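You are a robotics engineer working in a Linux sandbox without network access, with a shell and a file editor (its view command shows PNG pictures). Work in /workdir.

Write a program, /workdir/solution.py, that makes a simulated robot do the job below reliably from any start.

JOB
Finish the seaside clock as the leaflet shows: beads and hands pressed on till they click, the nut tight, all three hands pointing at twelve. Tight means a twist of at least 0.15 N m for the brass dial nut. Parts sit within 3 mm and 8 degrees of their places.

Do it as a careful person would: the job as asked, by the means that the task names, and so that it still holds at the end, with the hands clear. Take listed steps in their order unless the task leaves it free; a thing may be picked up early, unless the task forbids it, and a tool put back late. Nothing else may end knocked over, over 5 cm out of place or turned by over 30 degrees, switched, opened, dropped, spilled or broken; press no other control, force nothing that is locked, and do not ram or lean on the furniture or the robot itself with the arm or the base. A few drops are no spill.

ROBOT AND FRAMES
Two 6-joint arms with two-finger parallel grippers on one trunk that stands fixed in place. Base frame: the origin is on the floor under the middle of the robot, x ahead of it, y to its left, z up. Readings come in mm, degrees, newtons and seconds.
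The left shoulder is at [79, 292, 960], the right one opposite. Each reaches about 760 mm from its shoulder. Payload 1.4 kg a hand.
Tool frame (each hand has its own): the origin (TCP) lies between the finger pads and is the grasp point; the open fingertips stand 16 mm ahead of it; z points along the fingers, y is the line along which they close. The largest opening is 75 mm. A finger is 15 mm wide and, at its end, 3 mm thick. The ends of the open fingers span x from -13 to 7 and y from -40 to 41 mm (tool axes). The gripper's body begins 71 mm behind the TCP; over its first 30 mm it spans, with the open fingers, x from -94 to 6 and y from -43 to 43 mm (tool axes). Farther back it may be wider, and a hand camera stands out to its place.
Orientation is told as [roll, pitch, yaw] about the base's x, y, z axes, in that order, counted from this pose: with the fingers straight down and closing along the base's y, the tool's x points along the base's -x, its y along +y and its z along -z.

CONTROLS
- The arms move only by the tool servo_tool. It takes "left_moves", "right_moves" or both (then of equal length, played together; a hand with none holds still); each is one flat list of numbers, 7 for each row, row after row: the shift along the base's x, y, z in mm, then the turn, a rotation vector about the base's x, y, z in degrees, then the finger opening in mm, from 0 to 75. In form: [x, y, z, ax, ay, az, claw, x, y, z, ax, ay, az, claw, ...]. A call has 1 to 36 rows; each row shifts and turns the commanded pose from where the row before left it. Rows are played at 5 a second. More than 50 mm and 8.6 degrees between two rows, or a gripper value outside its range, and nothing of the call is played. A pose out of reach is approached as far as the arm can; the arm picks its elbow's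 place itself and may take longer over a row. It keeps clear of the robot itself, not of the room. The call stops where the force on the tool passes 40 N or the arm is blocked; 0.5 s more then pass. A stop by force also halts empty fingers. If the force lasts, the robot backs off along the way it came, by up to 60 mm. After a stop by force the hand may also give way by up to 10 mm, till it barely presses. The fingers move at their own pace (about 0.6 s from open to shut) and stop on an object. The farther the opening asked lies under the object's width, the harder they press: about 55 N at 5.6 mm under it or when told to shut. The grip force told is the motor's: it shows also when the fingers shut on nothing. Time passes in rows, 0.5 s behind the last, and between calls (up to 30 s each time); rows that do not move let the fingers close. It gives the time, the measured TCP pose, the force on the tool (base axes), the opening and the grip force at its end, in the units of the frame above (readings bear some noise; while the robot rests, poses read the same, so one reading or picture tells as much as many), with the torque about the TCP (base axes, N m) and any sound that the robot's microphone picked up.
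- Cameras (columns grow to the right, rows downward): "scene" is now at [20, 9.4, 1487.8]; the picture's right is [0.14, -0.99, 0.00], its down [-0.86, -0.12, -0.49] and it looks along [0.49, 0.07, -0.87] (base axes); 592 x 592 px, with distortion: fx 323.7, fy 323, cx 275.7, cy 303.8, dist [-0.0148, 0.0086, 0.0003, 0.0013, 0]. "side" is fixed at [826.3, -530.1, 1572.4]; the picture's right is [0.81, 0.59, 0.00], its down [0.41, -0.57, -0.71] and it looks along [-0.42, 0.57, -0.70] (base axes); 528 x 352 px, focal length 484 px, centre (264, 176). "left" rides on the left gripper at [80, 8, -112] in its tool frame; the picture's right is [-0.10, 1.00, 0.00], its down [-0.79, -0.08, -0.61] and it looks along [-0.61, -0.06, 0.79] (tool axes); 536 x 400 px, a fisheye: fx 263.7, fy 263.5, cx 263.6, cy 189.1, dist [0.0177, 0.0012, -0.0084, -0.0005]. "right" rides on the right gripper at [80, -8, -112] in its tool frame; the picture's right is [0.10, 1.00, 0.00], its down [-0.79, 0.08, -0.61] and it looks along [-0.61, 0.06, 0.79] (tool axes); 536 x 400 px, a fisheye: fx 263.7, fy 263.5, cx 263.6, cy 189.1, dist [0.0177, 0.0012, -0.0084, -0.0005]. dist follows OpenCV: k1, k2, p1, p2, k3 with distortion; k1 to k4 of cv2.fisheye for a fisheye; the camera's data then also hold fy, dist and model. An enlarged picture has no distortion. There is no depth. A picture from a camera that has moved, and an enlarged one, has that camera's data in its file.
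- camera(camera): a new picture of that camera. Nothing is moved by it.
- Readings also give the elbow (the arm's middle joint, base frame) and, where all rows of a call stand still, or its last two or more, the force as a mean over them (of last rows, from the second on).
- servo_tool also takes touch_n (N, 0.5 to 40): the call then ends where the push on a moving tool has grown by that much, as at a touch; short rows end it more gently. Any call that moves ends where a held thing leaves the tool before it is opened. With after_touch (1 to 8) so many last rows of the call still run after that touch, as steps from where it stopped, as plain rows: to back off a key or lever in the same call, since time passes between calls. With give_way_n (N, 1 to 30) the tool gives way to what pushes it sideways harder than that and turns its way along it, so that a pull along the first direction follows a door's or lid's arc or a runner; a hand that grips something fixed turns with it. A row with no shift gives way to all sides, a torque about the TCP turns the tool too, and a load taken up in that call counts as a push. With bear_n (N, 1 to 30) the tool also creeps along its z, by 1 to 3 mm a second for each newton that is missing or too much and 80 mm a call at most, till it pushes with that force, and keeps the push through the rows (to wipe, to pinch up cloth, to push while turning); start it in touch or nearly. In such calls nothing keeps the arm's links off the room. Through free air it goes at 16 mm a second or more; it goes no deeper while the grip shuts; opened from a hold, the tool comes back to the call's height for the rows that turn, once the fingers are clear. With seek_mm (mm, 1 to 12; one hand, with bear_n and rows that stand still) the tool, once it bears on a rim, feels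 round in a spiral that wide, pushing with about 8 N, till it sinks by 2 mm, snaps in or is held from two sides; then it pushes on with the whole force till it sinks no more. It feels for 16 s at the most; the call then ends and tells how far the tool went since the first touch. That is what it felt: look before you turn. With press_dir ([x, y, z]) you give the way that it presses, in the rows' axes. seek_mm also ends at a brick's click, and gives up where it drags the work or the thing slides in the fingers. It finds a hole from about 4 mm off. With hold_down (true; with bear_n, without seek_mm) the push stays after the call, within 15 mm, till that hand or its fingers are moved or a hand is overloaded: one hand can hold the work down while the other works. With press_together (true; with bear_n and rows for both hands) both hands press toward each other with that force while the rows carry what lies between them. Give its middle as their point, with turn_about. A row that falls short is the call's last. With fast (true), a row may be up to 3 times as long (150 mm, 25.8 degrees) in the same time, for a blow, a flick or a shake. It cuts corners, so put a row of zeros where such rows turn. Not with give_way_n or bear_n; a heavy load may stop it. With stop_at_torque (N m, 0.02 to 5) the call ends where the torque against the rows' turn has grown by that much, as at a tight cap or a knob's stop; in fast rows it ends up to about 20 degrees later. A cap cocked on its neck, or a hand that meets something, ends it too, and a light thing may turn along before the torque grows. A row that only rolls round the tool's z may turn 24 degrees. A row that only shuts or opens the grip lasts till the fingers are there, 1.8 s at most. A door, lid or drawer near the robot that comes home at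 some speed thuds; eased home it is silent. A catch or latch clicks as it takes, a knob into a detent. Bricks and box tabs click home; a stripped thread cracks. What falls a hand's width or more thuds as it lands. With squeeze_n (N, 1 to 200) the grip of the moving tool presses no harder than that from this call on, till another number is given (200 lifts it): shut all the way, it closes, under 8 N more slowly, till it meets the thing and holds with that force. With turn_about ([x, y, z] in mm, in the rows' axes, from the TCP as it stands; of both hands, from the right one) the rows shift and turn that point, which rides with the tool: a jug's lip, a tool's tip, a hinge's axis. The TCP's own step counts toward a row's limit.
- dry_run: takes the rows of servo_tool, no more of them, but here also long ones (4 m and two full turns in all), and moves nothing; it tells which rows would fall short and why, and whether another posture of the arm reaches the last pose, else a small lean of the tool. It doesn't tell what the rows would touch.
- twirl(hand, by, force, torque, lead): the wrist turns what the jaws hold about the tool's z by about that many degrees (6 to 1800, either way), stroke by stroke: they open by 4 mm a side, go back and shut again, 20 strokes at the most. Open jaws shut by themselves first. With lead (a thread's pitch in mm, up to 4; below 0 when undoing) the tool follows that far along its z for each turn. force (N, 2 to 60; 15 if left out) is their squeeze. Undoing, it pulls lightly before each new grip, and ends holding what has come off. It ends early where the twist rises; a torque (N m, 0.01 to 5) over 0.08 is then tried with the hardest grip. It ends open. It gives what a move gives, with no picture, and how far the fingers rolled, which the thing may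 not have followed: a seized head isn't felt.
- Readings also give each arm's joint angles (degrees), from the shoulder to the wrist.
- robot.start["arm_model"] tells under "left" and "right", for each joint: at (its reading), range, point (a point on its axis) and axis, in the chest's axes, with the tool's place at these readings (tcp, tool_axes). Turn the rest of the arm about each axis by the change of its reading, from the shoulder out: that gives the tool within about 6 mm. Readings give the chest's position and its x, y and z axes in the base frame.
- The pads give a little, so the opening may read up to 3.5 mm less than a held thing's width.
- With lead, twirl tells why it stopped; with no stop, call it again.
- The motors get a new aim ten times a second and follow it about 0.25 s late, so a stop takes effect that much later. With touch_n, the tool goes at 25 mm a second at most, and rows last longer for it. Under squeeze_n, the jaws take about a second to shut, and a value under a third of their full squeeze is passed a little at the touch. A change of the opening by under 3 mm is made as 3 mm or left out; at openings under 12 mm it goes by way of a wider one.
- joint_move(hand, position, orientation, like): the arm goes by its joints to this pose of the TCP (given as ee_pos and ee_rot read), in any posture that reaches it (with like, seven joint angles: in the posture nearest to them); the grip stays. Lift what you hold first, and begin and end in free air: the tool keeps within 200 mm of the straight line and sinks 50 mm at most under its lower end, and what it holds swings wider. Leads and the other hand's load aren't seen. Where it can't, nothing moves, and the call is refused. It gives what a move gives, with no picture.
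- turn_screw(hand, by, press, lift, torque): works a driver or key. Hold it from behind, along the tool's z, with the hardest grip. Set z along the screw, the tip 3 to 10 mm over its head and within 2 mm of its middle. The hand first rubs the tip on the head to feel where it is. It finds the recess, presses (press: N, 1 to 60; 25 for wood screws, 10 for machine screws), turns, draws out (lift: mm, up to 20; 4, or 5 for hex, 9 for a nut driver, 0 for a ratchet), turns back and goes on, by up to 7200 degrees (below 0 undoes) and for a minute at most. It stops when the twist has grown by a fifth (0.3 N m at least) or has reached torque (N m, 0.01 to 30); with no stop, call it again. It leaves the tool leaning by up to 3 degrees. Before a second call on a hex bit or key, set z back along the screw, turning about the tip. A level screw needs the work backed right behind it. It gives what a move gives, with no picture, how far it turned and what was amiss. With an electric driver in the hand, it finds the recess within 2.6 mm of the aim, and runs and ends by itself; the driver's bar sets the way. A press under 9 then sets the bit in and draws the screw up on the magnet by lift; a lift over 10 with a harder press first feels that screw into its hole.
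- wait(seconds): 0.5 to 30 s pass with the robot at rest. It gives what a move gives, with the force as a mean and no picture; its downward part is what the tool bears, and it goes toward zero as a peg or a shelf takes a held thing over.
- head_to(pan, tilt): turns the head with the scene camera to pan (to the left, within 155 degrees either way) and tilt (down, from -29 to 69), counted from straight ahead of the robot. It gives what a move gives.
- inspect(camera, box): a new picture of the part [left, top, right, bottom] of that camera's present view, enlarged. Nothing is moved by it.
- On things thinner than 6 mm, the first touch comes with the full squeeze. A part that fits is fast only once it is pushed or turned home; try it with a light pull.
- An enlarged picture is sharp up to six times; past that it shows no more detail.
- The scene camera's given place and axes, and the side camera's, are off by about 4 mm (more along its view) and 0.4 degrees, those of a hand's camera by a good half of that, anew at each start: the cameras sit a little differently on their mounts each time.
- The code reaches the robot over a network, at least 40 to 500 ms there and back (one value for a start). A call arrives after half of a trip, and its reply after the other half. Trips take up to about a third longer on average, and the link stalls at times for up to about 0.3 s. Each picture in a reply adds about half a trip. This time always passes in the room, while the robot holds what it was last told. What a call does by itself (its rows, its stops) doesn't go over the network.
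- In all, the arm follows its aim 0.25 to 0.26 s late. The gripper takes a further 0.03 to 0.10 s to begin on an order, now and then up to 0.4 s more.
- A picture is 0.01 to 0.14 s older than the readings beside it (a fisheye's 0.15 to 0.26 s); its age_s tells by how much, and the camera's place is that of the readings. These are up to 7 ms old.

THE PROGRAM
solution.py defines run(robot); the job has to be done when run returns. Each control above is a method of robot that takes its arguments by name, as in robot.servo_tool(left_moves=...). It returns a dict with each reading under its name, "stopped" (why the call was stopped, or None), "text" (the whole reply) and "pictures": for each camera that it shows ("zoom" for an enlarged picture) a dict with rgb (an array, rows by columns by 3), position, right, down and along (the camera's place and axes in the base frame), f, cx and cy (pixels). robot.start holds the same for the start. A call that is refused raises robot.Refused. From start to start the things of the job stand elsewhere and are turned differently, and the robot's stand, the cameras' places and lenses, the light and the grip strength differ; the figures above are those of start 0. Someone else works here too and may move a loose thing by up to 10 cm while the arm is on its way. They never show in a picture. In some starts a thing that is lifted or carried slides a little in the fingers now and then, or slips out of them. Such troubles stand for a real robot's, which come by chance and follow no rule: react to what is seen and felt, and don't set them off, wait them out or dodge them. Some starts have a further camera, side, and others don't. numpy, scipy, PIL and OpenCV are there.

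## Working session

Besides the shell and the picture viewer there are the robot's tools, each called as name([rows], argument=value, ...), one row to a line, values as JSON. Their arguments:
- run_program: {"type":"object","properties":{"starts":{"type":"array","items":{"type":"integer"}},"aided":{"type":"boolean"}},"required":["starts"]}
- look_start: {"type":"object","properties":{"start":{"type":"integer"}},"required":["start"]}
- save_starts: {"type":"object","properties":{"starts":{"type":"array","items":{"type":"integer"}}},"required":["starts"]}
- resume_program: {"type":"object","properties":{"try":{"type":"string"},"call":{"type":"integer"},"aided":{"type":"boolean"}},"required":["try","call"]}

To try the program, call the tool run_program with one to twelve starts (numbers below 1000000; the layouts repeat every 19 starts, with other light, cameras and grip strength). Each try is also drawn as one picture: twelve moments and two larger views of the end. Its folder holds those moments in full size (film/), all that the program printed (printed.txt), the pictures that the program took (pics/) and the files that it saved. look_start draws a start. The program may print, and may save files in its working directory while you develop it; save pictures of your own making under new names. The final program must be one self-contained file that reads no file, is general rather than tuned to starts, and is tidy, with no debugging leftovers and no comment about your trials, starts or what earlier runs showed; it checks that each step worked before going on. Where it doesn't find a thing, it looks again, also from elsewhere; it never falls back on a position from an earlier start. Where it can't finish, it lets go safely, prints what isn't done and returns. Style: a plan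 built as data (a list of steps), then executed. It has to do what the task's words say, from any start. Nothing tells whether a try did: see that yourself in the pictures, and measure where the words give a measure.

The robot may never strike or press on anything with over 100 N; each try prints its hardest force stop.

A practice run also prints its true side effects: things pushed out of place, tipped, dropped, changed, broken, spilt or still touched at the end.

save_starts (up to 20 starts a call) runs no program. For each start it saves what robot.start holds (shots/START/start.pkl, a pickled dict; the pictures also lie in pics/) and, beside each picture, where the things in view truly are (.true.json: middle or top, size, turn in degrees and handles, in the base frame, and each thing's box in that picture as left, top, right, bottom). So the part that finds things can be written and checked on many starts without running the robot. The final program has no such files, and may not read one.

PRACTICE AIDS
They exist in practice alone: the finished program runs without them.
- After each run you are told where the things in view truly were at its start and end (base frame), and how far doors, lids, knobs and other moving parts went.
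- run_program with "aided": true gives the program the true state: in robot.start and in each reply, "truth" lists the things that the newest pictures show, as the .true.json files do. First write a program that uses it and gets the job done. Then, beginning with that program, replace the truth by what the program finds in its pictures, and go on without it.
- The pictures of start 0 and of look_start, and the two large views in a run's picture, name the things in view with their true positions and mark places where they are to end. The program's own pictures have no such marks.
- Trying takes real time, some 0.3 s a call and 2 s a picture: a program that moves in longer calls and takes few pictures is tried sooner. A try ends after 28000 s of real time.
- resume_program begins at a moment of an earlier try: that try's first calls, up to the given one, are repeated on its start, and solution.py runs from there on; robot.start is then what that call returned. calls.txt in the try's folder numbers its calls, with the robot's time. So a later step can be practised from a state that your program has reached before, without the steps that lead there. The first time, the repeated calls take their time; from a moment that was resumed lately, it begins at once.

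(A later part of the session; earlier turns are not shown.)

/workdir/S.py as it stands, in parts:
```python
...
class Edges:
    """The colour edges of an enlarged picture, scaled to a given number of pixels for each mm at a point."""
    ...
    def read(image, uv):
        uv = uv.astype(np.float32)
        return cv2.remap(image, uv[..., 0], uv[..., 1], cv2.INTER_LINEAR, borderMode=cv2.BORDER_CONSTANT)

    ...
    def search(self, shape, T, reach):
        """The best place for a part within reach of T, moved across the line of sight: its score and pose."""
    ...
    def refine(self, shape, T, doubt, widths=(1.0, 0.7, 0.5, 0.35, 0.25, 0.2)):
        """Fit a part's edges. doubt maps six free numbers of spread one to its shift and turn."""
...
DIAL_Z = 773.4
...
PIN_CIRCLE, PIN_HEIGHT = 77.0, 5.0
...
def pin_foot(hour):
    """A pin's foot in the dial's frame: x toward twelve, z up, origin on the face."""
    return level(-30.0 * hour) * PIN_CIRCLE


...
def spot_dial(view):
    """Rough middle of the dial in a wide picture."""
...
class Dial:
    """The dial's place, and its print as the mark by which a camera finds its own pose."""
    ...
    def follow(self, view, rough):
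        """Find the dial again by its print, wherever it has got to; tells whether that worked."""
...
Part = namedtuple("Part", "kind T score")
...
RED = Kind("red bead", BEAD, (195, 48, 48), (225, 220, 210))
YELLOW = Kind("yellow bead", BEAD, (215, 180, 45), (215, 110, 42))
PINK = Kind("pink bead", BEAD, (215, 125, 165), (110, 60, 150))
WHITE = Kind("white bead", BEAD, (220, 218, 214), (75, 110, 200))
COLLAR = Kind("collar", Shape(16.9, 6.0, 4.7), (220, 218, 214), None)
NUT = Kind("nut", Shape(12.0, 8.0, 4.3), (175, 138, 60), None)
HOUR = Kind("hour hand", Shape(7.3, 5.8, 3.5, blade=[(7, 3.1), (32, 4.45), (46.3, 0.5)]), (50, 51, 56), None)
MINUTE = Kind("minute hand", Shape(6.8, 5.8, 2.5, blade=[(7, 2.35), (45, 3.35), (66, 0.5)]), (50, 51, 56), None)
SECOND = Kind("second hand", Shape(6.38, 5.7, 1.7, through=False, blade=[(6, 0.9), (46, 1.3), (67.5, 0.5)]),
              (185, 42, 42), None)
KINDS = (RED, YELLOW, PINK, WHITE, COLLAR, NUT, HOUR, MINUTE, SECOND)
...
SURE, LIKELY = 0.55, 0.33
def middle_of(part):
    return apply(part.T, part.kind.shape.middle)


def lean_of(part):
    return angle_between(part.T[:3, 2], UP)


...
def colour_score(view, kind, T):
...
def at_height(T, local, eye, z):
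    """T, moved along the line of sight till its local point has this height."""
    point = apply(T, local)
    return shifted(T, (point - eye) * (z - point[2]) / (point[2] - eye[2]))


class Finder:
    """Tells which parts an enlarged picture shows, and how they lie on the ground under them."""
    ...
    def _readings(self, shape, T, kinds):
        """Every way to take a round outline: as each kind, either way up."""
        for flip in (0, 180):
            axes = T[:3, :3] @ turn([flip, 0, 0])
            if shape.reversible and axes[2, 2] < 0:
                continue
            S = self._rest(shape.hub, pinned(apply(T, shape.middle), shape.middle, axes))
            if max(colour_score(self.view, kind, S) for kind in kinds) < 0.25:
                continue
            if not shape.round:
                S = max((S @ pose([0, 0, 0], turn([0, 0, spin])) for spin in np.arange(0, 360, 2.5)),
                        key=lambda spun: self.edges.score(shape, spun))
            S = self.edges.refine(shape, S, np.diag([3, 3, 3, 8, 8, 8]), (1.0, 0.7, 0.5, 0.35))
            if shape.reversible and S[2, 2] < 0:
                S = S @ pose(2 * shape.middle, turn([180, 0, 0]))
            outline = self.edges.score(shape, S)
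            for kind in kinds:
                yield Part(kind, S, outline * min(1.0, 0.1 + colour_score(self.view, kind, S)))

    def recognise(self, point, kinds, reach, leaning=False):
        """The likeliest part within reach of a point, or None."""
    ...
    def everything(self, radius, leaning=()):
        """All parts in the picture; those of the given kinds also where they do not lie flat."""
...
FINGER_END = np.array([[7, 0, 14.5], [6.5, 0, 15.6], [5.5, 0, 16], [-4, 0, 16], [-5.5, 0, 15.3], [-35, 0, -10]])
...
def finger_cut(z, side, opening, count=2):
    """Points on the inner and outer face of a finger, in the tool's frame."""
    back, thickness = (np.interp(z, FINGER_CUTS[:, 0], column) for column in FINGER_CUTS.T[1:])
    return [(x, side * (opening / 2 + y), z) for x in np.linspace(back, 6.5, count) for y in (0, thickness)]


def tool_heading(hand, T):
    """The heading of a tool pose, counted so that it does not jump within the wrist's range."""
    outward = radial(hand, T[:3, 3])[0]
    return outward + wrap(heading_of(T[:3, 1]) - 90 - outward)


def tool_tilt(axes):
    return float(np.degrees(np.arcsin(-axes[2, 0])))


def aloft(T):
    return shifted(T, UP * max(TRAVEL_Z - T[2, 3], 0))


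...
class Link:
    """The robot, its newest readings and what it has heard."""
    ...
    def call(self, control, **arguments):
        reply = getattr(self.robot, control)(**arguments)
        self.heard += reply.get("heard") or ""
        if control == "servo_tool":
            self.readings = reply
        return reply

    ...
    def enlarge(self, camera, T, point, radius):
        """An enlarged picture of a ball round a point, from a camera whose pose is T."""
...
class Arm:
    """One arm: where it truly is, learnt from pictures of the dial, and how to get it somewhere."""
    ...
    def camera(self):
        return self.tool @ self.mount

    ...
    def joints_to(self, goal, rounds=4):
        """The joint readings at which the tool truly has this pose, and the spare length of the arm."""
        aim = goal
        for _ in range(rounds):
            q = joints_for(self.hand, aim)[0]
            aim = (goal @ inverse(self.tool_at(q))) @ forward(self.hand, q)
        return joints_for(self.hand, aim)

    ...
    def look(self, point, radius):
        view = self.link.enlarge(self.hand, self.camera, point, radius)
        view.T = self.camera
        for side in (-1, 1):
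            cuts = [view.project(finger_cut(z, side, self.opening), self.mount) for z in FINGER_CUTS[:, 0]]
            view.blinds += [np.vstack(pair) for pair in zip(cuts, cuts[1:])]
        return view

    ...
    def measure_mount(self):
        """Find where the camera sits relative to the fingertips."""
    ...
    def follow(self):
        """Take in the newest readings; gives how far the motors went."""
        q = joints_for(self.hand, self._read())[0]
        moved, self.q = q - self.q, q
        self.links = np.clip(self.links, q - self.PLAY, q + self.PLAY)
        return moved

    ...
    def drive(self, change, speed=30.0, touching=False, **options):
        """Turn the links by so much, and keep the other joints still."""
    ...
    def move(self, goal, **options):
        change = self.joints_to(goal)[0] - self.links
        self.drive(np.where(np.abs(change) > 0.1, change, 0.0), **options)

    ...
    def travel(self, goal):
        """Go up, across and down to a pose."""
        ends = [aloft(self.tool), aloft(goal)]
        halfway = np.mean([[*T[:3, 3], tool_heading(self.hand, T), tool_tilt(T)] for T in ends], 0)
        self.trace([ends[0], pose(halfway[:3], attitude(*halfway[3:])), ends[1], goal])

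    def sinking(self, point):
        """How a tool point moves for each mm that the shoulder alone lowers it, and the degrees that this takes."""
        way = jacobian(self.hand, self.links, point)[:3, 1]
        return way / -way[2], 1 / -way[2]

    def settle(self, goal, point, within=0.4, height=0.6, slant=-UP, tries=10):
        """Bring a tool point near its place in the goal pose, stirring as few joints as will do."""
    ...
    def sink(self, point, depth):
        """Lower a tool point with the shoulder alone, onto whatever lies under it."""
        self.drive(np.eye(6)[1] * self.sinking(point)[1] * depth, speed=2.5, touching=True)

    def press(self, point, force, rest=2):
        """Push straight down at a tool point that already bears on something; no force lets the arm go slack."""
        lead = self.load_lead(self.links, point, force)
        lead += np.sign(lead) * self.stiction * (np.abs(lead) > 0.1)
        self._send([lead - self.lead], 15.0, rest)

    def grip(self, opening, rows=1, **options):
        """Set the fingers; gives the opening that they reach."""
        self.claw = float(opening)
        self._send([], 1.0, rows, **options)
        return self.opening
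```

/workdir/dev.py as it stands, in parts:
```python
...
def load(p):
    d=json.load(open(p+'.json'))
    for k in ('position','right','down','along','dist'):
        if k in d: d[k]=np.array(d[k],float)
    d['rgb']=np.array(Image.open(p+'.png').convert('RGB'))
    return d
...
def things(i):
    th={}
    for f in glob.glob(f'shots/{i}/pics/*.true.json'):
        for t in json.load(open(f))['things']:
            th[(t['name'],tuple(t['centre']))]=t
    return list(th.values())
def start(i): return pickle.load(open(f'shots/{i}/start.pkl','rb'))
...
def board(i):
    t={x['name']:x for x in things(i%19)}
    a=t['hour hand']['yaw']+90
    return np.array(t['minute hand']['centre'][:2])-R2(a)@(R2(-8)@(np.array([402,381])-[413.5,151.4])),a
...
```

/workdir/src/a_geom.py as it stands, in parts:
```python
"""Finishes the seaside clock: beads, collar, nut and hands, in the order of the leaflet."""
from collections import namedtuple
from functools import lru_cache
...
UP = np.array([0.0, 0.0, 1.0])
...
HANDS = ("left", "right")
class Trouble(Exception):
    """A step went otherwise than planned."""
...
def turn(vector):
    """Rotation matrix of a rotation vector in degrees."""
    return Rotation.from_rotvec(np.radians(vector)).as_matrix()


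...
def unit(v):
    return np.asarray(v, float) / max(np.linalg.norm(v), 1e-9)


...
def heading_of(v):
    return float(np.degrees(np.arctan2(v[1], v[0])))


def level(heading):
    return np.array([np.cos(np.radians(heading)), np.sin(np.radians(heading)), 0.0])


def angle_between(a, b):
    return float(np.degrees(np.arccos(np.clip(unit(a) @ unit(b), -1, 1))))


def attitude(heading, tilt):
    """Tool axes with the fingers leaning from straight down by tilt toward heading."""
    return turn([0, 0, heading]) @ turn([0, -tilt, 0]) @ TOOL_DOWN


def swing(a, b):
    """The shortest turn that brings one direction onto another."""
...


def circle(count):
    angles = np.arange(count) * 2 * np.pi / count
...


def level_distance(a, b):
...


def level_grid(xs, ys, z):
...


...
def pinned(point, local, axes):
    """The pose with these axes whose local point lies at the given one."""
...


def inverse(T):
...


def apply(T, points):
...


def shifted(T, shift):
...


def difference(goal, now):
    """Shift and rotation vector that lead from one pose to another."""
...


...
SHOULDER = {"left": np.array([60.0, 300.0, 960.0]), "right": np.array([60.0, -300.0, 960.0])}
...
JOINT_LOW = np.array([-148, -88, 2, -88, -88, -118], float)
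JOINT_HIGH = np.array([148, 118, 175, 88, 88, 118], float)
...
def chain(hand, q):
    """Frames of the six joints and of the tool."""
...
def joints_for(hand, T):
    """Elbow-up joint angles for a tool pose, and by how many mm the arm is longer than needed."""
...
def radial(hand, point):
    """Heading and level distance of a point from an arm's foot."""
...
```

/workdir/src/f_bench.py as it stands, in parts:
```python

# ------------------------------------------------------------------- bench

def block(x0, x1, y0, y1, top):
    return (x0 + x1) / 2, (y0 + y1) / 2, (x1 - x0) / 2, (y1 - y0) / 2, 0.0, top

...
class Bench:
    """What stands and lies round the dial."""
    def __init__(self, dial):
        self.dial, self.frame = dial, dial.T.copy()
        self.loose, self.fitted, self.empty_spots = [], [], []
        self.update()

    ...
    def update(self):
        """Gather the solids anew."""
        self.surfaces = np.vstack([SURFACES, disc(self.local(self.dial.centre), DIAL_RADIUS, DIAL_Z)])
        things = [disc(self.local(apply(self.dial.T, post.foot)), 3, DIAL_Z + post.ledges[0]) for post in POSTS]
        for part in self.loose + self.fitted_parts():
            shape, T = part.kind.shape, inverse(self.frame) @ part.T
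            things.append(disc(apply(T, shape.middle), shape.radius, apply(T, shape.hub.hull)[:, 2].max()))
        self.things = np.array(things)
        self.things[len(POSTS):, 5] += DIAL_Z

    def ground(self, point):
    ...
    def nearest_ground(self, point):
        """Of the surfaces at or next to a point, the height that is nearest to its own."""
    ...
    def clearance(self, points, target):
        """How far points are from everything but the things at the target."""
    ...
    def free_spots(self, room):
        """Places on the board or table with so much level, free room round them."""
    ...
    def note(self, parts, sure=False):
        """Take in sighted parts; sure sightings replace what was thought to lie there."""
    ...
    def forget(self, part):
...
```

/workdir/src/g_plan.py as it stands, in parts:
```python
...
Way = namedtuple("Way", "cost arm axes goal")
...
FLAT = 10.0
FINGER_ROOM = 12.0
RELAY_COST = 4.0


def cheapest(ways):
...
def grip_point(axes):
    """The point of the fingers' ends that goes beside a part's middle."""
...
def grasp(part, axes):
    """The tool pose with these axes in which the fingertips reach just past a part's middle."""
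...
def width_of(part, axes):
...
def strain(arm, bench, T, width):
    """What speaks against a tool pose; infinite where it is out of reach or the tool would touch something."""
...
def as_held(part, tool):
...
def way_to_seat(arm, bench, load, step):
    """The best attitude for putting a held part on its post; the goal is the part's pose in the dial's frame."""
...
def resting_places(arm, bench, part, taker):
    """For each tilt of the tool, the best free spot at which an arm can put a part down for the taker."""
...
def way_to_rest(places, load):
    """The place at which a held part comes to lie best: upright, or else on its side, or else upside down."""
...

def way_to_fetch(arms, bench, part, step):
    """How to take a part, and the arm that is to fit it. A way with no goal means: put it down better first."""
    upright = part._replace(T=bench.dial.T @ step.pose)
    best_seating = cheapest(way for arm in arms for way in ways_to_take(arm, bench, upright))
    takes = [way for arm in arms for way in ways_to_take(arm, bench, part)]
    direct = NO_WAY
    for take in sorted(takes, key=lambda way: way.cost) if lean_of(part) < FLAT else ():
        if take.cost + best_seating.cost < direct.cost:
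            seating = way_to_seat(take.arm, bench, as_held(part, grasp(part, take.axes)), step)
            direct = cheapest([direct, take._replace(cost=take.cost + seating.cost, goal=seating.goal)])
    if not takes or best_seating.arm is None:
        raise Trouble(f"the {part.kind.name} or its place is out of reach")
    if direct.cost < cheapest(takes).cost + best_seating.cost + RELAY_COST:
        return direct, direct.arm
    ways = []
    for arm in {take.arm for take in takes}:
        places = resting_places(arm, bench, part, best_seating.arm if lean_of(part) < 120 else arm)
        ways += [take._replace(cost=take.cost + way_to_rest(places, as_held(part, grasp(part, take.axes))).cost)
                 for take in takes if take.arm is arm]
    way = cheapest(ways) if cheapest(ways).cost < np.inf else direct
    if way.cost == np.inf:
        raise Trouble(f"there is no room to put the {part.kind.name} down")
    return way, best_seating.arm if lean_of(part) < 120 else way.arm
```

```bash
cd /workdir && python3 - <<'E'
p='src/f_bench.py'; s=open(p).read()
s=s.replace("self.dial, self.frame = dial, dial.T.copy()","self.dial, self.frame = dial, shifted(dial.T, -DIAL_Z * UP)")
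s=s.replace("        self.things[len(POSTS):, 5] += DIAL_Z\n","")
s=s.replace('''

# ------------------------------------------------------------------- bench
''','''

# -------------------------------------------------------------------- plan

Post = namedtuple("Post", "name foot ledges")
ARBOR = Post("the arbor", np.zeros(3), (30.8, 27.3, 21.0, 14.0))
PINS = {hour: Post(f"the pin at {hour}", pin_foot(hour), (PIN_HEIGHT,)) for hour in range(1, 13)}
POSTS = (ARBOR, *PINS.values())


class Step(namedtuple("Step", "kind post seat fastening")):
    """A part goes over a post till its underside is at the height of its seat, and is then made fast."""

    @property
    def pose(self):
        return pose(self.post.foot + UP * self.seat)

    def __str__(self):
        return f"the {self.kind.name} on {self.post.name}"


PLAN = [
    Step(RED, PINS[12], 0.0, "click"),
    *(Step(YELLOW, PINS[hour], 0.0, "click") for hour in (3, 6, 9)),
    *(Step(PINK, PINS[hour], 0.0, "click") for hour in (1, 5, 7, 11)),
    *(Step(WHITE, PINS[hour], 0.0, "click") for hour in (2, 4, 8, 10)),
    Step(COLLAR, ARBOR, 0.0, None),
    Step(NUT, ARBOR, 10.5, "screw"),
    Step(HOUR, ARBOR, 15.0, "click"),
    Step(MINUTE, ARBOR, 21.3, "click"),
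    Step(SECOND, ARBOR, 27.5, "click"),
]


# ------------------------------------------------------------------- bench
''')
open(p,'w').write(s)
p='src/g_plan.py'; s=open(p).read()
s=s.replace("def way_to_fetch(arms, bench, part, step):","def way_to_fetch(arms, bench, part, step, relay_cost):").replace("+ RELAY_COST:","+ relay_cost:").replace("RELAY_COST = 4.0\n","")
open(p,'w').write(s)
p='src/d_parts.py'; s=open(p).read()
s=s.replace("            outline = self.edges.score(shape, S)\n","            outline = self.edges.score(shape, S) * (1.0 if shape.round or S[2, 2] > 0 else 0.8)\n")
open(p,'w').write(s)
E
cat > src/h_job.py <<'E'


# --------------------------------------------------------------------- job

# How far a part may be from where it is thought to be: mm along and degrees about x, y and z.
ON_GROUND = np.diag([4.0, 4.0, 0.25, 0.3, 0.3, 5.0])
IN_HAND = np.diag([0.5, 0.5, 1.5, 2.0, 2.0, 3.0])
ON_POST = np.diag([0.15, 0.15, 3.0, 1.0, 1.0, 5.0])
NUDGES = [(0, 0), (0, 0), (0, 0), (0.9, 0), (-0.9, 0), (0, 0.8), (0, -0.8), (1.7, 0), (-1.7, 0), (0, 0)]
PUSHES = (6, 9, 12, 16, 20, 24, 28, 31)
ATTEMPTS = 6


def station(arm, outward, reach, z, tilt):
    """A tool pose on an arm's own side, at this bearing and distance from its foot."""
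    heading = outward if arm.hand == "left" else -outward
    return pose([*(SHOULDER[arm.hand] + level(heading) * reach)[:2], z], attitude(heading, tilt))


class Job:
    """Carries out the steps of the plan."""

    def __init__(self, robot):
        self.link = Link(robot)
        self.arms = [Arm(self.link, hand) for hand in HANDS]
        self.arm, self.load, self.dial, self.bench = None, None, None, None
        self.scene, self.scene_error = None, None

    # Getting ready

    def prepare(self):
        for arm in self.arms:
            self.use(arm)
            arm.move(station(arm, 10, 240, 930, 10))
            arm.measure_mount()
        self.use(None)
        self.find_dial()
        self.bench = Bench(self.dial)
        for arm in self.arms:
            self.use(arm)
            self.calibrate()

    def use(self, arm):
        """Make this arm the working one; the other gets out of its way and out of the scene camera's."""
        if self.arm not in (None, arm):
            self.arm.travel(station(self.arm, 35, 190, 1000, 5))
        self.arm = arm

    def find_dial(self):
        for head in (None, (0, 60), (20, 55), (-20, 55), (0, 45)):
            if head:
                self.link.call("head_to", pan=head[0], tilt=head[1])
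            wide = self.link.wide("scene")
            rough = spot_dial(wide)
            if rough is None:
                continue
            self.scene, view = wide.T, self.link.enlarge("scene", wide.T, rough, 115)
            if self.dial:
                view.T = self.scene_error @ view.T
                if self.dial.follow(view, rough):
                    return
                continue
            told = view.T
            try:
                self.dial = Dial(view, rough)
            except Trouble:
                continue
            self.scene_error = view.T @ inverse(told)
            return
        raise Trouble("the dial is not to be seen")

    def calibrate(self):
        """Learn the arm's errors by sighting the dial from a fan of poses."""
        arm, side = self.arm, 1 if self.arm.hand == "left" else -1
        bearing, distance = radial(arm.hand, self.dial.centre)
        arm.claw = 75.0
        for reach, height, tilt, aside, glance in (
                (min(distance - 20, 480), 110, 15, 0, 0), (max(distance - 230, 280), 120, 25, 0, 0),
                (min(distance - 40, 430), 90, 10, 0, 25), (min(distance - 40, 420), 110, 15, 25, -25),
                (300, 110, 20, 40, -35)):
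            point = SHOULDER[arm.hand] + level(bearing + side * aside) * reach
            arm.move(pose([*point[:2], DIAL_Z + height], attitude(bearing + side * glance, tilt)))
            arm.sight(self.dial, 12 if arm.sightings else 40)
        if len(arm.sightings) < 3:
            raise Trouble(f"the {arm.hand} camera does not show the dial")

    # Looking

    def sight(self):
        if not (self.arm.sight(self.dial) or self.arm.sight(self.dial, 30)):
            raise Trouble("the dial is not where it was")

    def scene_view(self, point, radius):
        view = self.link.enlarge("scene", self.scene, apply(inverse(self.scene_error), point), radius)
        view.T = self.scene_error @ view.T
        return view

    def scene_tiles(self, xs, ys):
        self.use(None)
        points = apply(self.bench.frame, level_grid(xs, ys, 757).reshape(-1, 3))
        return [Finder(self.scene_view(point, 125), point, self.bench.ground) for point in points]

    def peer_at(self, point, kind):
        """Take in what lies round a point, with a hand's camera."""
        ways = [Way(strain(arm, self.bench, T, 60), arm, None, T) for arm in self.arms
                for heading in headings_for(arm, point, 35) for tilt in (-28, -16, -4, 8, 20, 32)
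                for T in [pinned(point, np.array([-25, 0, 75]), attitude(heading, tilt))]]
        way = cheapest(ways)
        if way.cost < np.inf:
            self.use(way.arm)
            self.arm.claw = 75.0
            self.arm.travel(way.goal)
            finder = Finder(self.arm.look(point, 110), point, self.bench.ground)
            self.bench.note(finder.everything(90, [kind]), sure=True)

    def searches(self, kind):
        """Ever wider looks for a kind of part."""
        tiles = self.scene_tiles((-125, 50), (-360, -180, 0, 160, 300))
        yield self.bench.note([part for tile in tiles for part in tile.everything(125)])
        yield self.bench.note([part for tile in tiles for part in tile.everything(125, [kind])])
        tiles = self.scene_tiles((-125, 50), (-520, 480))
        yield self.bench.note([part for tile in tiles for part in tile.everything(125, [kind])])
        doubtful = [middle_of(part) for part in self.bench.loose if part.score < SURE and part.kind.shape is kind.shape]
        sweep = level_grid((-170, -50, 70), np.arange(-420, 421, 120), 750).reshape(-1, 3)
        for point in [*doubtful, *apply(self.bench.frame, sweep)]:
            yield self.peer_at(point, kind)

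    def find(self, step):
        """The handiest loose part for a step."""
        def bother(part):
            return level_distance(middle_of(part), apply(self.dial.T, step.post.foot)) + 3 * lean_of(part) - 300 * part.score

        for _ in itertools.chain([None], self.searches(step.kind)):
            parts = [part for part in self.bench.loose if part.kind is step.kind]
            if parts:
                return min(parts, key=bother)
        raise Trouble(f"no {step.kind.name} is to be seen")

    def refit(self, part, doubt, reach):
        """A part as the hand's camera shows it, near where it is thought to be."""
        shape, middle = part.kind.shape, middle_of(part)
        view = self.arm.look(middle, shape.radius + reach + 4)
        T = Edges(view, middle, 3).search(shape.hub, part.T, reach)[1]
        ray = unit(T[:3, 3] - view.eye)
        miss, along = np.array([T[:3, 3] - part.T[:3, 3], ray]) / np.diag(doubt)[:3]
        edges = Edges(view, middle, 8)
        T = edges.refine(shape.hub, shifted(T, -ray * (miss @ along) / (along @ along)), doubt)
        score = edges.score(shape.hub, T)
        if not shape.round:
            middle = apply(T, shape.blade[-1] / 2)
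            edges = Edges(self.arm.look(middle, shape.blade[-1, 0] / 2 + 15), middle, 4)
            spins = {spin: T @ pose([0, 0, 0], turn([0, 0, spin])) for spin in np.arange(-30, 30.1, 0.5)}
            T = spins[max(spins, key=lambda spin: edges.score(shape, spins[spin]) - 0.002 * abs(spin))]
        return Part(part.kind, T, score)

    def examine(self, part):
        """Look closely at a loose part; gives what truly lies there, or None."""
        middle, shape = middle_of(part), part.kind.shape
        finder = Finder(self.arm.look(middle, np.abs(shape.hull).max() + 22), middle, self.bench.ground)
        kinds = [kind for kind in KINDS if kind.shape is shape]
        seen = finder.recognise(middle, kinds, 16)
        if seen is None or seen.score < SURE or FLAT < lean_of(part) < 180 - FLAT:
            seen = finder.recognise(middle, kinds, 16, True)
        self.bench.forget(part)
        if seen is None:
            self.bench.empty_spots.append(middle)
            return None
        axes = seen.T[:3, :3]
        if not FLAT < lean_of(seen) < 180 - FLAT:
            axes = swing(axes[:, 2], UP * np.sign(axes[2, 2])) @ axes
        drop = shape.drop(axes)
        ground = self.bench.nearest_ground(middle_of(seen) - UP * drop)
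        T = pinned(middle_of(seen), shape.middle, axes)
        if abs(ground + drop - middle_of(seen)[2]) < 5:
            T = at_height(T, shape.middle, finder.view.eye, ground + drop)
        self.bench.note([seen._replace(T=T)], sure=True)
        return seen._replace(T=T)

    def on_post(self, step):
        """The step's part if it is on its post, or None."""
        self.sight()
        shape, seat = step.kind.shape, self.dial.T @ step.pose
        low = -5.0 if step.fastening == "screw" else 0.0
        view = self.arm.look(seat[:3, 3], shape.radius + 12 + step.post.ledges[0] - step.seat)
        edges = Edges(view, seat[:3, 3], 3)
        poses = [shifted(seat, UP * z) for z in np.arange(low - 1, step.post.ledges[0] - step.seat + 1, 0.4)]
        T = max(poses, key=lambda T: edges.search(shape.hub, T, 0.6)[0] * colour_score(view, step.kind, T))
        part = self.refit(Part(step.kind, T, 0.0), ON_POST, 1.5)
        return part if part.score * (0.1 + colour_score(view, step.kind, part.T)) > 0.25 else None

    # Handling

    @property
    def carried(self):
        return self.load._replace(T=self.arm.tool @ self.load.T)

    def check_load(self):
        """See how the part sits in the fingers by now."""
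        seen = self.refit(self.carried, IN_HAND, 6)
        if self.arm.opening < 4 or seen.score < 0.15:
            raise Trouble(f"the {seen.kind.name} is not in the fingers as it was")
        self.load = as_held(seen, self.arm.tool)

    def seize(self, part, axes, doubt):
        """Go down round a part with the open fingers, and shut them."""
        arm, point = self.arm, grip_point(axes)
        arm.move(shifted(grasp(part, axes), 1.5 * UP), speed=10)
        for _ in range(3):
            arm.settle(grasp(part, axes), point, within=0.9, height=0.7, tries=5)
            before, part = part, self.refit(part, doubt, 5)
            if part.score < 0.2:
                raise Trouble(f"the {part.kind.name} is not between the fingers")
            if level_distance(middle_of(part), middle_of(before)) < 1.5:
                break
        if abs(arm.grip(0, rows=2) + 1.5 - width_of(part, axes)) > 3.5:
            raise Trouble(f"the fingers did not shut on the {part.kind.name}")
        self.load = as_held(self.refit(part, doubt, 3), arm.tool)

    def pick(self, part, axes):
        """Take up a loose part; tells whether it lay as it was thought to."""
        arm = self.arm
        arm.claw = min(width_of(part, axes) + 2.5 * FINGER_ROOM, 75.0)
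        arm.travel(shifted(grasp(part, axes), 28 * UP))
        seen = self.examine(part)
        if seen is None or seen.kind is not part.kind or any(
                angle_between(seen.T[:3, k], part.T[:3, k]) > 20 for k in ((2,) if part.kind.shape.round else (0, 2))):
            return False
        arm.claw = width_of(seen, axes) + FINGER_ROOM
        self.seize(seen, axes, ON_GROUND)
        self.bench.forget(seen)
        arm.move(shifted(arm.tool, 14 * UP), speed=5)
        return True

    def release(self, rise=22.0):
        self.load = None
        self.arm.grip(min(self.arm.opening + FINGER_ROOM, 75.0), rows=2)
        self.arm.move(shifted(self.arm.tool, rise * UP), speed=8)

    def put_down(self, taker):
        """Lay the held part on a free spot, as nearly upright as the wrist allows."""
        arm, shape = self.arm, self.load.kind.shape
        way = way_to_rest(resting_places(arm, self.bench, self.carried, taker), self.load)
        if way.cost == np.inf:
            raise Trouble(f"there is no room to put the {self.load.kind.name} down")

        def resting():
            T = pinned(way.goal, middle_of(self.load), way.axes)
            lowest = min(apply(T @ self.load.T, shape.hull)[:, 2].min(), apply(T, FINGER_END)[:, 2].min() - 1)
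            return shifted(T, UP * (way.goal[2] - lowest))

        arm.travel(shifted(resting(), 12 * UP))
        self.check_load()
        arm.move(resting(), speed=4)
        part = self.carried
        self.release()
        self.examine(part)

    def fetch(self, step):
        """Get a part for the step into the fingers, turning it over or passing it to the other arm as needed."""
        relay_cost = 4.0
        for _ in range(14):
            part = self.find(step)
            way, taker = way_to_fetch(self.arms, self.bench, part, step, relay_cost)
            self.use(way.arm)
            if not self.pick(part, way.axes):
                continue
            if way.goal is not None:
                return
            self.put_down(taker)
            relay_cost *= 2
        raise Trouble(f"the {step.kind.name} cannot be got into a grip that fits")

    def thread(self, step):
        """Lower the held part over its post, down to its seat."""
        arm, way = self.arm, way_to_seat(self.arm, self.bench, self.load, step)
        if way.cost == np.inf:
            raise Trouble(f"{step.post.name} is out of reach in this grip")
        ledges = np.array([z - step.seat for z in step.post.ledges if z > step.seat + 2])
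        ledge = ledges[0]

        def over(offset):
            return shifted(self.dial.T @ way.goal @ inverse(self.load.T), offset)

        arm.travel(over(UP * (ledge + 14)))
        self.sight()
        self.check_load()
        for nudge in NUDGES:
            point = self.load.T[:3, 3]
            slant = arm.sinking(point)[0]
            hover = UP * ledge - 2.5 * slant + turn([0, 0, tool_heading(arm.hand, arm.tool)]) @ [*nudge, 0]
            arm.settle(over(hover), point, within=1.0, height=1.0, slant=slant, tries=4)
            self.sight()
            arm.settle(over(hover), point, within=0.35, height=1.2, slant=slant)
            arm.sink(point, 6.5)
            if ledge > 6.5:
                arm.drive(arm.joints_to(over(0 * UP))[0] - arm.links, speed=3, touching=True)
            arm.press(point, 3)
            arm.press(point, 0)
            self.sight()
            self.check_load()
            height = self.carried.T[2, 3] - DIAL_Z - step.seat
            if height < 0.45 * ledges[-1]:
                return
            ledge = ledges[np.argmin(np.abs(ledges - height))]
            rests = at_height(self.carried.T, np.zeros(3), arm.camera[:3, 3], DIAL_Z + step.seat + ledge)
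            self.load = as_held(self.load._replace(T=rests), arm.tool)
            arm.move(shifted(arm.tool, 3 * UP), speed=3)
        raise Trouble(f"the {step.kind.name} does not go over {step.post.name}")

    def click(self, step):
        """Press the held part home, harder and harder, till it clicks."""
        point = self.load.T[:3, 3]
        for force in PUSHES:
            if "snap" in self.link.heard:
                break
            self.arm.press(point, force)
        self.arm.press(point, 0)
        if "snap" not in self.link.heard:
            raise Trouble(f"the {step.kind.name} did not click")

    def screw(self, step):
        pass

    def carry_out(self, step):
        self.link.heard = ""
        self.fetch(step)
        self.thread(step)
        if step.fastening:
            getattr(self, step.fastening)(step)
        self.release()
        part = self.on_post(step)
        if part is None:
            raise Trouble(f"the {step.kind.name} is not on {step.post.name}")
        self.bench.fitted.append(as_held(part, self.dial.T))
        self.bench.update()
E
sed -i 's/^from collections import namedtuple/import itertools\nfrom collections import namedtuple/' src/a_geom.py
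cat > src/x_exp.py <<'E'

# ---- dev logging
import pickle,time,traceback,json
np.set_printoptions(suppress=True,linewidth=220,precision=1)
LOG=[];OUT=open('log.txt','w');J=[None];NC=[0];DEPTH=[0]
def say(*a): print(' '*DEPTH[0]+' '.join(str(x) for x in a),file=OUT,flush=True)
def keep(tag,v,**k):
    LOG.append(dict(tag=tag,n=NC[0],view=dict(v.__dict__,rgb=cv2.imencode('.jpg',np.ascontiguousarray(v.rgb),[1,93,cv2.IMWRITE_JPEG_SAMPLING_FACTOR,cv2.IMWRITE_JPEG_SAMPLING_FACTOR_444])[1]),**k))
def dump():
    for k in range(0,len(LOG),250): pickle.dump(LOG[k:k+250],open('log%d.pkl'%(k//250),'wb'))
def ps(p):
    if p is None: return 'None'
    return '%s s%.2f lean%.0f hd%.0f %s'%(p.kind.name,p.score,lean_of(p),heading_of(p.T[:3,2] if p.kind.shape.round else p.T[:3,0]),p.T[:3,3])
def hook(cls,name,after=None,before=None):
    f=getattr(cls,name) if cls else globals()[name]
    def g(*a,**k):
        b=before(*a,**k) if before else None
        DEPTH[0]+=1
        try: r=f(*a,**k)
        finally: DEPTH[0]-=1
        if after: after(r,b,*a,**k)
        return r
    if cls: setattr(cls,name,g)
    else: globals()[name]=g
def _call(r,b,link,c,**k):
    NC[0]+=1
    if r.get('heard'): say('HEARD',r['heard'])
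    if r.get('stopped'): say('STOPPED',r['stopped'])
hook(Link,'call',_call)
hook(Arm,'look',lambda r,b,a,*x:keep('look',r,tool=a.tool,hand=a.hand))
hook(Job,'scene_view',lambda r,b,j,p,rad:keep('tile',r,P=p,frame=j.bench.frame,dial=j.dial.T))
hook(Arm,'sight',lambda r,b,a,d,*x:say('sight',len(LOG)-1,r,difference(a.tool,b[0]),'' if d.T is b[1] else 'DIAL MOVED %s'%difference(d.T,b[1])),lambda a,d,*x:(a.tool,d.T))
hook(Arm,'settle',lambda r,b,a,g,p,**k:say('settle',r,NC[0]-b,apply(a.tool,p)-apply(g,p)),lambda *a,**k:NC[0])
def _refit(r,b,j,p,doubt,reach):
    for e in LOG[b:]: e.update(kind=r.kind.name,T=r.T,T0=p.T)
    say('refit',b,'%.2f'%r.score,difference(r.T,p.T),'tool',(inverse(j.arm.tool)@r.T)[:3,3],'w',j.arm.opening)
hook(Job,'refit',_refit,lambda *a:len(LOG))
def _exam(r,b,j,p):
    LOG[-1].update(kind=(r or p).kind.name,T=(r or p).T,T0=p.T,frame=j.bench.frame,dial=j.dial.T); say('examine',len(LOG)-1,ps(p),'->',ps(r))
hook(Job,'examine',_exam)
def _press(r,b,a,p,F,**k):
    j=J[0]; say('press',F,apply(inverse(j.dial.T),apply(a.tool,p))-j.step.post.foot,a.link.readings.get(a.hand+'_mean force'))
hook(Arm,'press',_press)
hook(Job,'on_post',lambda r,b,j,s:say('on_post',None if r is None else difference(inverse(j.dial.T)@r.T,s.pose)))
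hook(Job,'find',lambda r,b,j,s:say('find',ps(r)))
hook(Bench,'note',lambda r,b,be,parts,sure=False:say('note',' '.join('%s%.2f%s'%(p.kind.name[0],p.score,'' if lean_of(p)<10 else '/%d'%lean_of(p)) for p in be.loose)) if len(parts)!=1 else 0)
hook(None,'way_to_fetch',lambda r,b,*a:say('way',r[0].arm.hand,'cost %.1f'%r[0].cost,'tilt %.0f'%tool_tilt(r[0].axes),'hd %.0f'%(heading_of(r[0].axes[:,1])-90),'direct' if r[0].goal is not None else 'RELAY to '+r[1].hand,'%.1fs'%(time.process_time()-b)),lambda *a:time.process_time())
for n in ('put_down','thread','click','screw','recover','peer_at'):
    if hasattr(Job,n): hook(Job,n,None,lambda j,*a,n=n:say(n.upper(),'call',NC[0]))
def state(j,k):
    st=dict(k=k,arms=[{x:y for x,y in a.__dict__.items() if x!='link'} for a in j.arms],arm=j.arms.index(j.arm) if j.arm else None,dial=j.dial.T,scene=j.scene,err=j.scene_error,frame=j.bench.frame,
      loose=[(KINDS.index(p.kind),p.T,p.score) for p in j.bench.loose],fitted=[(KINDS.index(p.kind),p.T,p.score) for p in j.bench.fitted])
    pickle.dump(st,open('state%d.pkl'%NC[0],'wb'))
E
cat > exp_run.py <<'E'

def run(robot):
  try:
    j=J[0]=Job(robot); j.prepare()
    for k,step in enumerate(PLAN[:14]):
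        j.step=step; say('=====',step,'call',NC[0],'t',j.link.readings['time_s']); j.carry_out(step)
    j.use(None)
  except Exception: say(traceback.format_exc()); print('FAILED',j.step,traceback.format_exc()[-200:])
  finally: dump()
E
cat > build.sh <<'E'
cat src/[a-h]_*.py > S.py; cat S.py src/x_exp.py ${1:-exp_run.py} > solution.py; python3 -c "import ast;ast.parse(open('solution.py').read())"
E
sh build.sh; cat > t4.py <<'E'
from dev import *
from S import *
import time,sys
class R: pass
for i in map(int,sys.argv[1:]):
    r=R(); r.start=start(i); link=Link(r); arms=[Arm(link,h) for h in HANDS]
    c,a=board(i); d=Dial.__new__(Dial); d.T=pose([*c,DIAL_Z],turn([0,0,a])); b=Bench(d)
    P=[]
    for t in things(i):
        for k in KINDS[:6]:
            if k.name.split()[0] in t['name'].split() and ('bead' in k.name)==('bead' in t['name']):
                ax=turn([0,0,90 if t['tilt']==88 else a])@turn([0,-t['tilt'],0]); p=np.array(t['centre'],float)
                g=b.ground(p) if t['tilt'] in(0,180) else 740
                P.append(Part(k,pinned(np.r_[p[:2],g+k.shape.drop(ax)],k.shape.middle,ax),.8))
    for k,y in zip(KINDS[6:],(296,231,166)): P.append(Part(k,b.frame@pose([-10,y,759]),.8))
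    b.note(P); out=[]; t0=time.time()
    for s in PLAN:
        c=[p for p in b.loose if p.kind is s.kind]
        if not c: out.append('MISSING'); continue
        p=min(c,key=lambda p:level_distance(middle_of(p),apply(d.T,s.post.foot))+3*lean_of(p))
        txt=s.kind.name[0]+':'; rc=4
        for n in range(5):
            try: w,tk=way_to_fetch(arms,b,p,s,rc)
            except Trouble as e: txt+=str(e); break
            txt+='%s%d(%.0f)'%(w.arm.hand[0].upper(),round(tool_tilt(w.axes)),w.cost); b.forget(p)
            if w.goal is not None: break
            h=as_held(p,grasp(p,w.axes)); rest=way_to_rest(resting_places(w.arm,b,p,tk),h); ax=rest.axes@h.T[:3,:3]; l=angle_between(ax[:,2],UP)
            tgt=UP if l<60 else -UP if l>120 else unit(ax[:,2]*[1,1,0]); ax=swing(ax[:,2],tgt)@ax
            txt+='>t%d/l%d>'%(round(tool_tilt(rest.axes)),l)
            p=p._replace(T=pinned(rest.goal+UP*p.kind.shape.drop(ax),p.kind.shape.middle,ax)); b.note([p],True); rc*=2
        out.append(txt); b.fitted.append(p._replace(T=s.pose)); b.update()
    print(i,'%.0fs'%(time.time()-t0),' '.join(out))
E
(python3 t4.py 0 3 > o1.txt 2>&1 & python3 t4.py 5 2 >o2.txt 2>&1; wait; cat o1.txt o2.txt)
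```

```text
0 31s r:L28(2) y:R20(1) y:L12(0) y:L32(3) p:L12(1) p:L12(0) p:L16(1) p:L28(2) w:L16(1) w:L16(0) w:L16(0) w:R44(35)>t-36/l100>L44(15)>t-36/l10>L12(0) c:L8(0) n:L8(1) h:L12(1) m:L12(0) s:L12(0)
3 33s r:L28(3) y:R12(0) y:the yellow bead or its place is out of reach y:the yellow bead or its place is out of reach p:L16(1) p:R12(0) p:R16(0) p:R44(41)>t-36/l100>L44(15)>t-36/l10>L16(0) w:R16(0) w:R12(0) w:L24(3) w:R28(2) c:L12(0) n:the nut or its place is out of reach h:L12(0) m:L12(0) s:L12(0)
5 18s r:R36(4) y:R16(1) y:R12(0) y:R28(2) p:R32(3) p:R20(1) p:R16(1) p:R36(4) w:R24(2) w:R16(0) w:R24(1) w:R44(36)>t-36/l100>R-36(25)>t44/l10>L32(3) c:L32(3) n:R24(1) h:L32(4) m:L32(4) s:L32(4)
2 37s r:R28(3) y:R16(1) y:L-8(3) y:L28(4) p:L12(1) p:R12(0) p:R16(1) p:R-20(53)>t-16/l176>R44(34)>t-36/l100>L44(15)>t-36/l10>L16(0) w:R16(0) w:R12(0) w:L16(0) w:R32(3) c:L12(0) n:L0(2) h:L12(1) m:L12(0) s:L12(0)
```

```bash
cd /workdir && cat > src/g_plan.py <<'E'


# ------------------------------------------------------------------ grasps

Way = namedtuple("Way", "cost arm grip goal")
NO_WAY = Way(np.inf, None, None, None)
TILTS = range(-36, 45, 4)
FLAT = 10.0
FINGER_ROOM = 12.0


def cheapest(ways):
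    return min(ways, key=lambda way: way.cost, default=NO_WAY)


def lies_flat(part):
    return not FLAT < lean_of(part) < 180 - FLAT


def as_held(part, tool):
    return part._replace(T=inverse(tool) @ part.T)


class Grip(namedtuple("Grip", "heading tilt pinch", defaults=[None])):
    """How the fingers meet a part. In a tight place they pinch it with their corners, from deep (0) to barely (1)."""

    @property
    def axes(self):
        return attitude(self.heading, self.tilt)

    @property
    def point(self):
        """The point of the fingers' ends that goes beside the part's middle."""
        return np.array([np.clip(1 + self.tilt / 7.5, -3, 5) if self.pinch is None else -4, 0, 16])

    def width(self, part):
        return np.ptp(apply(part.T, part.kind.shape.hub.hull) @ self.axes[:, 1])

    def on(self, part):
        """The tool's pose on a part."""
        shape, axes, point = part.kind.shape.hub, self.axes, self.point
        by_faces = abs(axes[:, 1] @ part.T[:3, 2]) > 0.7
        highest = shape.radius / 2 if by_faces else abs(part.T[2, 2]) * shape.height / 2 - 2.3
        tips = np.interp(self.pinch or 0, [0, 1], [-0.45 * shape.drop(part.T[:3, :3]), highest])
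        return pinned(middle_of(part) + UP * (tips - ((FINGER_END - point) @ axes[2]).min()), point, axes)


@lru_cache
def tool_outline(width):
    """Points on the tool, both open and shut on this width, and the room that each of them needs."""
    fingers = [point for z in (15.3, 13, 10, 6, 0, -8, -16, -27, -45, -71) for side in (-1, 1)
               for opening in (width, width + FINGER_ROOM) for point in finger_cut(z, side, opening, 4)]
    body = [(x, y, z) for x in (-94, -44, 6) for y in (-80, 0, 80) for z in (-75, -110)]
    camera = np.vstack([circle(8), circle(8)[:, [0, 2, 1]]]) * 22 + [80, 0, -112]
    points = np.vstack([fingers, body, camera])
    return points, np.interp(points[:, 2], [-71, 5], [6.0, 0.5])


def strain(arm, bench, T, width):
    """What speaks against a tool pose; infinite where it is out of reach or the tool would touch something."""
    if joints_for(arm.hand, T)[1] < -15:
        return np.inf
    cost = ((tool_tilt(T) - 12) / 20) ** 2
    for goal in (aloft(T), T):
        q, spare = arm.joints_to(goal, 1)
        room = min((q - JOINT_LOW).min(), (JOINT_HIGH - q).min())
        if spare < 3 or room < 3:
            return np.inf
        cost += 5 / spare + (5 / room) ** 2 + (q[5] / 90) ** 2 + (q[4] / 40) ** 2
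    points, needs = tool_outline(round(width))
    gaps = bench.clearance(apply(T, points), apply(T, [0, 0, 16])) / needs
    return cost + 2 / gaps.min() ** 3 if gaps.min() > 1 else np.inf


def headings_for(arm, point, step=15):
    return radial(arm.hand, point)[0] + step * np.arange(-(105 // step), 105 // step + 1)


def grip_headings(arm, part, tilt):
    """The headings in which the fingers can close on a part, each with what speaks against it."""
    if not part.kind.shape.round:
        return [(heading_of(part.T[:3, 0]) + side + offset, (offset / 30) ** 2 + side / 180)
                for side in (0, 180) for offset in range(-45, 46, 9) if abs(offset) <= max(20 + tilt, 20)]
    if lies_flat(part):
        return [(heading, 0.0) for heading in headings_for(arm, middle_of(part))]
    sides = (0, 180, 90, 270) if abs(lean_of(part) - 90) < FLAT else (0, 180)
    return [(heading_of(part.T[:3, 2]) + side + offset, (offset / 6) ** 2)
            for side in sides for offset in (-20, -10, 0, 10, 20)]


def ways_to_take(arm, bench, part, pinch=None):
    """The grips in which an arm can take a part; of those that hold it alike, only the best."""
    ways = []
    for tilt in TILTS:
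        grips = [(Grip(heading, tilt, pinch), cost) for heading, cost in grip_headings(arm, part, tilt)]
        found = [Way(cost + strain(arm, bench, grip.on(part), grip.width(part)), arm, grip, None) for grip, cost in grips]
        ways += [cheapest(found)] if part.kind.shape.round and lies_flat(part) else found
    return [way for way in ways if way.cost < np.inf]


def way_to_seat(arm, bench, load, step):
    """The best way to put a held part on its post; the goal is the part's pose in the dial's frame."""
    seat = bench.dial.T @ step.pose
    spins = [0.0]
    if load.kind.shape.round:
        spins = headings_for(arm, seat[:3, 3]) - tool_heading(arm.hand, seat @ inverse(load.T))
    ways = []
    for spin in spins:
        goal = step.pose @ pose([0, 0, 0], turn([0, 0, spin]))
        T = shifted(bench.dial.T @ goal @ inverse(load.T), 3 * UP)
        ways.append(Way(strain(arm, bench, T, 2 * load.kind.shape.radius), arm, None, goal))
    return cheapest(ways)


def resting_places(arm, bench, part, taker):
    """For each tilt of the tool, the best free spot at which an arm can put a part down for the taker."""
    def bother(spot):
        return (sum(((radial(one.hand, spot)[1] - 330) / 60) ** 2 for one in (arm, taker))
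                + (max(340 - spot[0], 0) / 40) ** 2 + level_distance(spot, middle_of(part)) / 200)

    def way(spot, grip):
        T = grip.on(part._replace(T=pose(spot)))
        return Way(bother(spot) + strain(arm, bench, T, 2 * part.kind.shape.radius), arm, grip, spot)

    spots = []
    for spot in sorted(bench.free_spots(np.abs(part.kind.shape.hull).max() + 18), key=bother):
        if len(spots) < 5 and all(level_distance(spot, other) > 40 for other in spots):
            spots.append(spot)
    places = [cheapest(way(spot, Grip(heading, tilt)) for spot in spots for heading in headings_for(arm, spot, 35))
              for tilt in TILTS]
    return [place for place in places if place.cost < np.inf]


def way_to_rest(places, load):
    """The place at which a held part comes to lie best: upright, or else on its side, or else upside down."""
    def awkwardness(place):
        lean = angle_between(place.grip.axes @ load.T[:3, 2], UP)
        return min((lean / 8) ** 2, 20 + ((lean - 90) / 5) ** 2, 45 + ((180 - lean) / 8) ** 2)

    return cheapest(place._replace(cost=place.cost + awkwardness(place)) for place in places)


def way_to_fetch(arms, bench, part, step, relay_cost):
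    """How to take a part, and the arm that is to have it next. A way with no goal means: lay it down better first."""
    seated = part._replace(T=bench.dial.T @ step.pose)
    ideal = cheapest(way for arm in arms for way in ways_to_take(arm, bench, seated))
    for pinch in (None, 0, 0.5, 1):
        takes = sorted((way for arm in arms for way in ways_to_take(arm, bench, part, pinch)), key=lambda way: way.cost)
        if takes:
            break
    if not takes or ideal.cost == np.inf:
        raise Trouble(f"the {part.kind.name} or its place is out of reach")
    direct = NO_WAY
    for take in takes if lean_of(part) < FLAT and pinch is None else ():
        if take.cost + ideal.cost < direct.cost:
            seating = way_to_seat(take.arm, bench, as_held(part, take.grip.on(part)), step)
            direct = cheapest([direct, take._replace(cost=take.cost + seating.cost, goal=seating.goal)])
    if direct.cost < takes[0].cost + ideal.cost + relay_cost:
        return direct, direct.arm
    relays = []
    for arm in {take.arm for take in takes}:
        places = resting_places(arm, bench, part, ideal.arm if lean_of(part) < FLAT else arm)
        relays += [take._replace(cost=take.cost + way_to_rest(places, as_held(part, take.grip.on(part))).cost)
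                   for take in takes if take.arm is arm]
    way = cheapest(relays) if cheapest(relays).cost < np.inf else direct
    if way.cost == np.inf:
        raise Trouble(f"there is no room to lay the {part.kind.name} down")
    return way, ideal.arm if lean_of(part) < FLAT else way.arm
E
python3 - <<'E'
p='src/h_job.py'; s=open(p).read()
s=s.replace("grasp(part, axes)","grip.on(part)").replace("width_of(part, axes)","grip.width(part)").replace("width_of(seen, axes)","grip.width(seen)").replace("grip_point(axes)","grip.point")
s=s.replace("def seize(self, part, axes,","def seize(self, part, grip,").replace("def pick(self, part, axes)","def pick(self, part, grip)").replace("self.seize(seen, axes,","self.seize(seen, grip,").replace("self.pick(part, way.axes)","self.pick(part, way.grip)").replace("way.axes","way.grip.axes")
s=s.replace("or FLAT < lean_of(part) < 180 - FLAT","or not lies_flat(part)").replace("if not FLAT < lean_of(seen) < 180 - FLAT","if lies_flat(seen)")
open(p,'w').write(s)
p='src/x_exp.py'; s=open(p).read()
s=s.replace("'tilt %.0f'%tool_tilt(r[0].axes),'hd %.0f'%(heading_of(r[0].axes[:,1])-90)","'hd %.0f tilt %d pinch %s'%tuple(r[0].grip)")
open(p,'w').write(s)
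p='t4.py'; s=open(p).read()
s=s.replace("round(tool_tilt(w.axes)),w.cost)","w.grip.tilt,w.cost)+('' if w.grip.pinch is None else 'P%s'%w.grip.pinch)").replace("grasp(p,w.axes)","w.grip.on(p)").replace("rest.axes","rest.grip.axes")
open(p,'w').write(s)
E
sh build.sh; (python3 t4.py 3 13 > o1.txt 2>&1 & python3 t4.py 10 18 >o2.txt 2>&1; wait; cat o1.txt o2.txt)
```

```text
3 51s r:L28(3) y:R12(0) y:L-16(8)P1>t-12/l3>L12(0) y:R-12(23)P1>t12/l88>R-36(13)>t44/l9>R24(1) p:L16(1) p:R12(0) p:R16(0) p:R44(40)>t-36/l100>L44(15)>t-36/l10>L16(0) w:R16(0) w:R12(0) w:L24(3) w:R28(2) c:L12(0) n:L0(14)P0.5>t-36/l16>L12(0) h:L12(0) m:L12(0) s:L12(0)
13 20s r:R8(8)>t8/l0>L20(1) y:R36(4) y:L16(1) y:L36(3) p:L24(1) p:L16(0) p:R28(2) p:R12(7)>t12/l0>L16(1) w:R32(3) w:R20(1) w:L20(1) w:R20(8)>t20/l0>L16(0) c:L12(0) n:L12(0) h:L12(1) m:L12(1) s:L12(1)
10 33s r:R-36(34)>t44/l100>R-24(15)>t44/l22>R20(1) y:R12(0) y:R8(0) y:R-12(18)P0.5>t-36/l21>R16(1) p:R16(1) p:R12(0) p:R12(0) p:R24(1) w:R16(0) w:R12(0) w:R12(0) w:R20(1) c:L12(0) n:L12(0) h:L12(1) m:L12(1) s:L12(1)
18 21s r:R16(11)>t16/l0>L32(3) y:R32(3) y:R24(1) y:R12(11)>t12/l0>L16(0) p:L32(3) p:L20(1) p:R28(2) p:R20(11)>t20/l0>L24(2) w:R32(3) w:R20(1) w:L36(4) w:R24(12)>t24/l0>L20(1) c:L16(1) n:L16(1) h:L16(1) m:L16(1) s:L16(1)
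```

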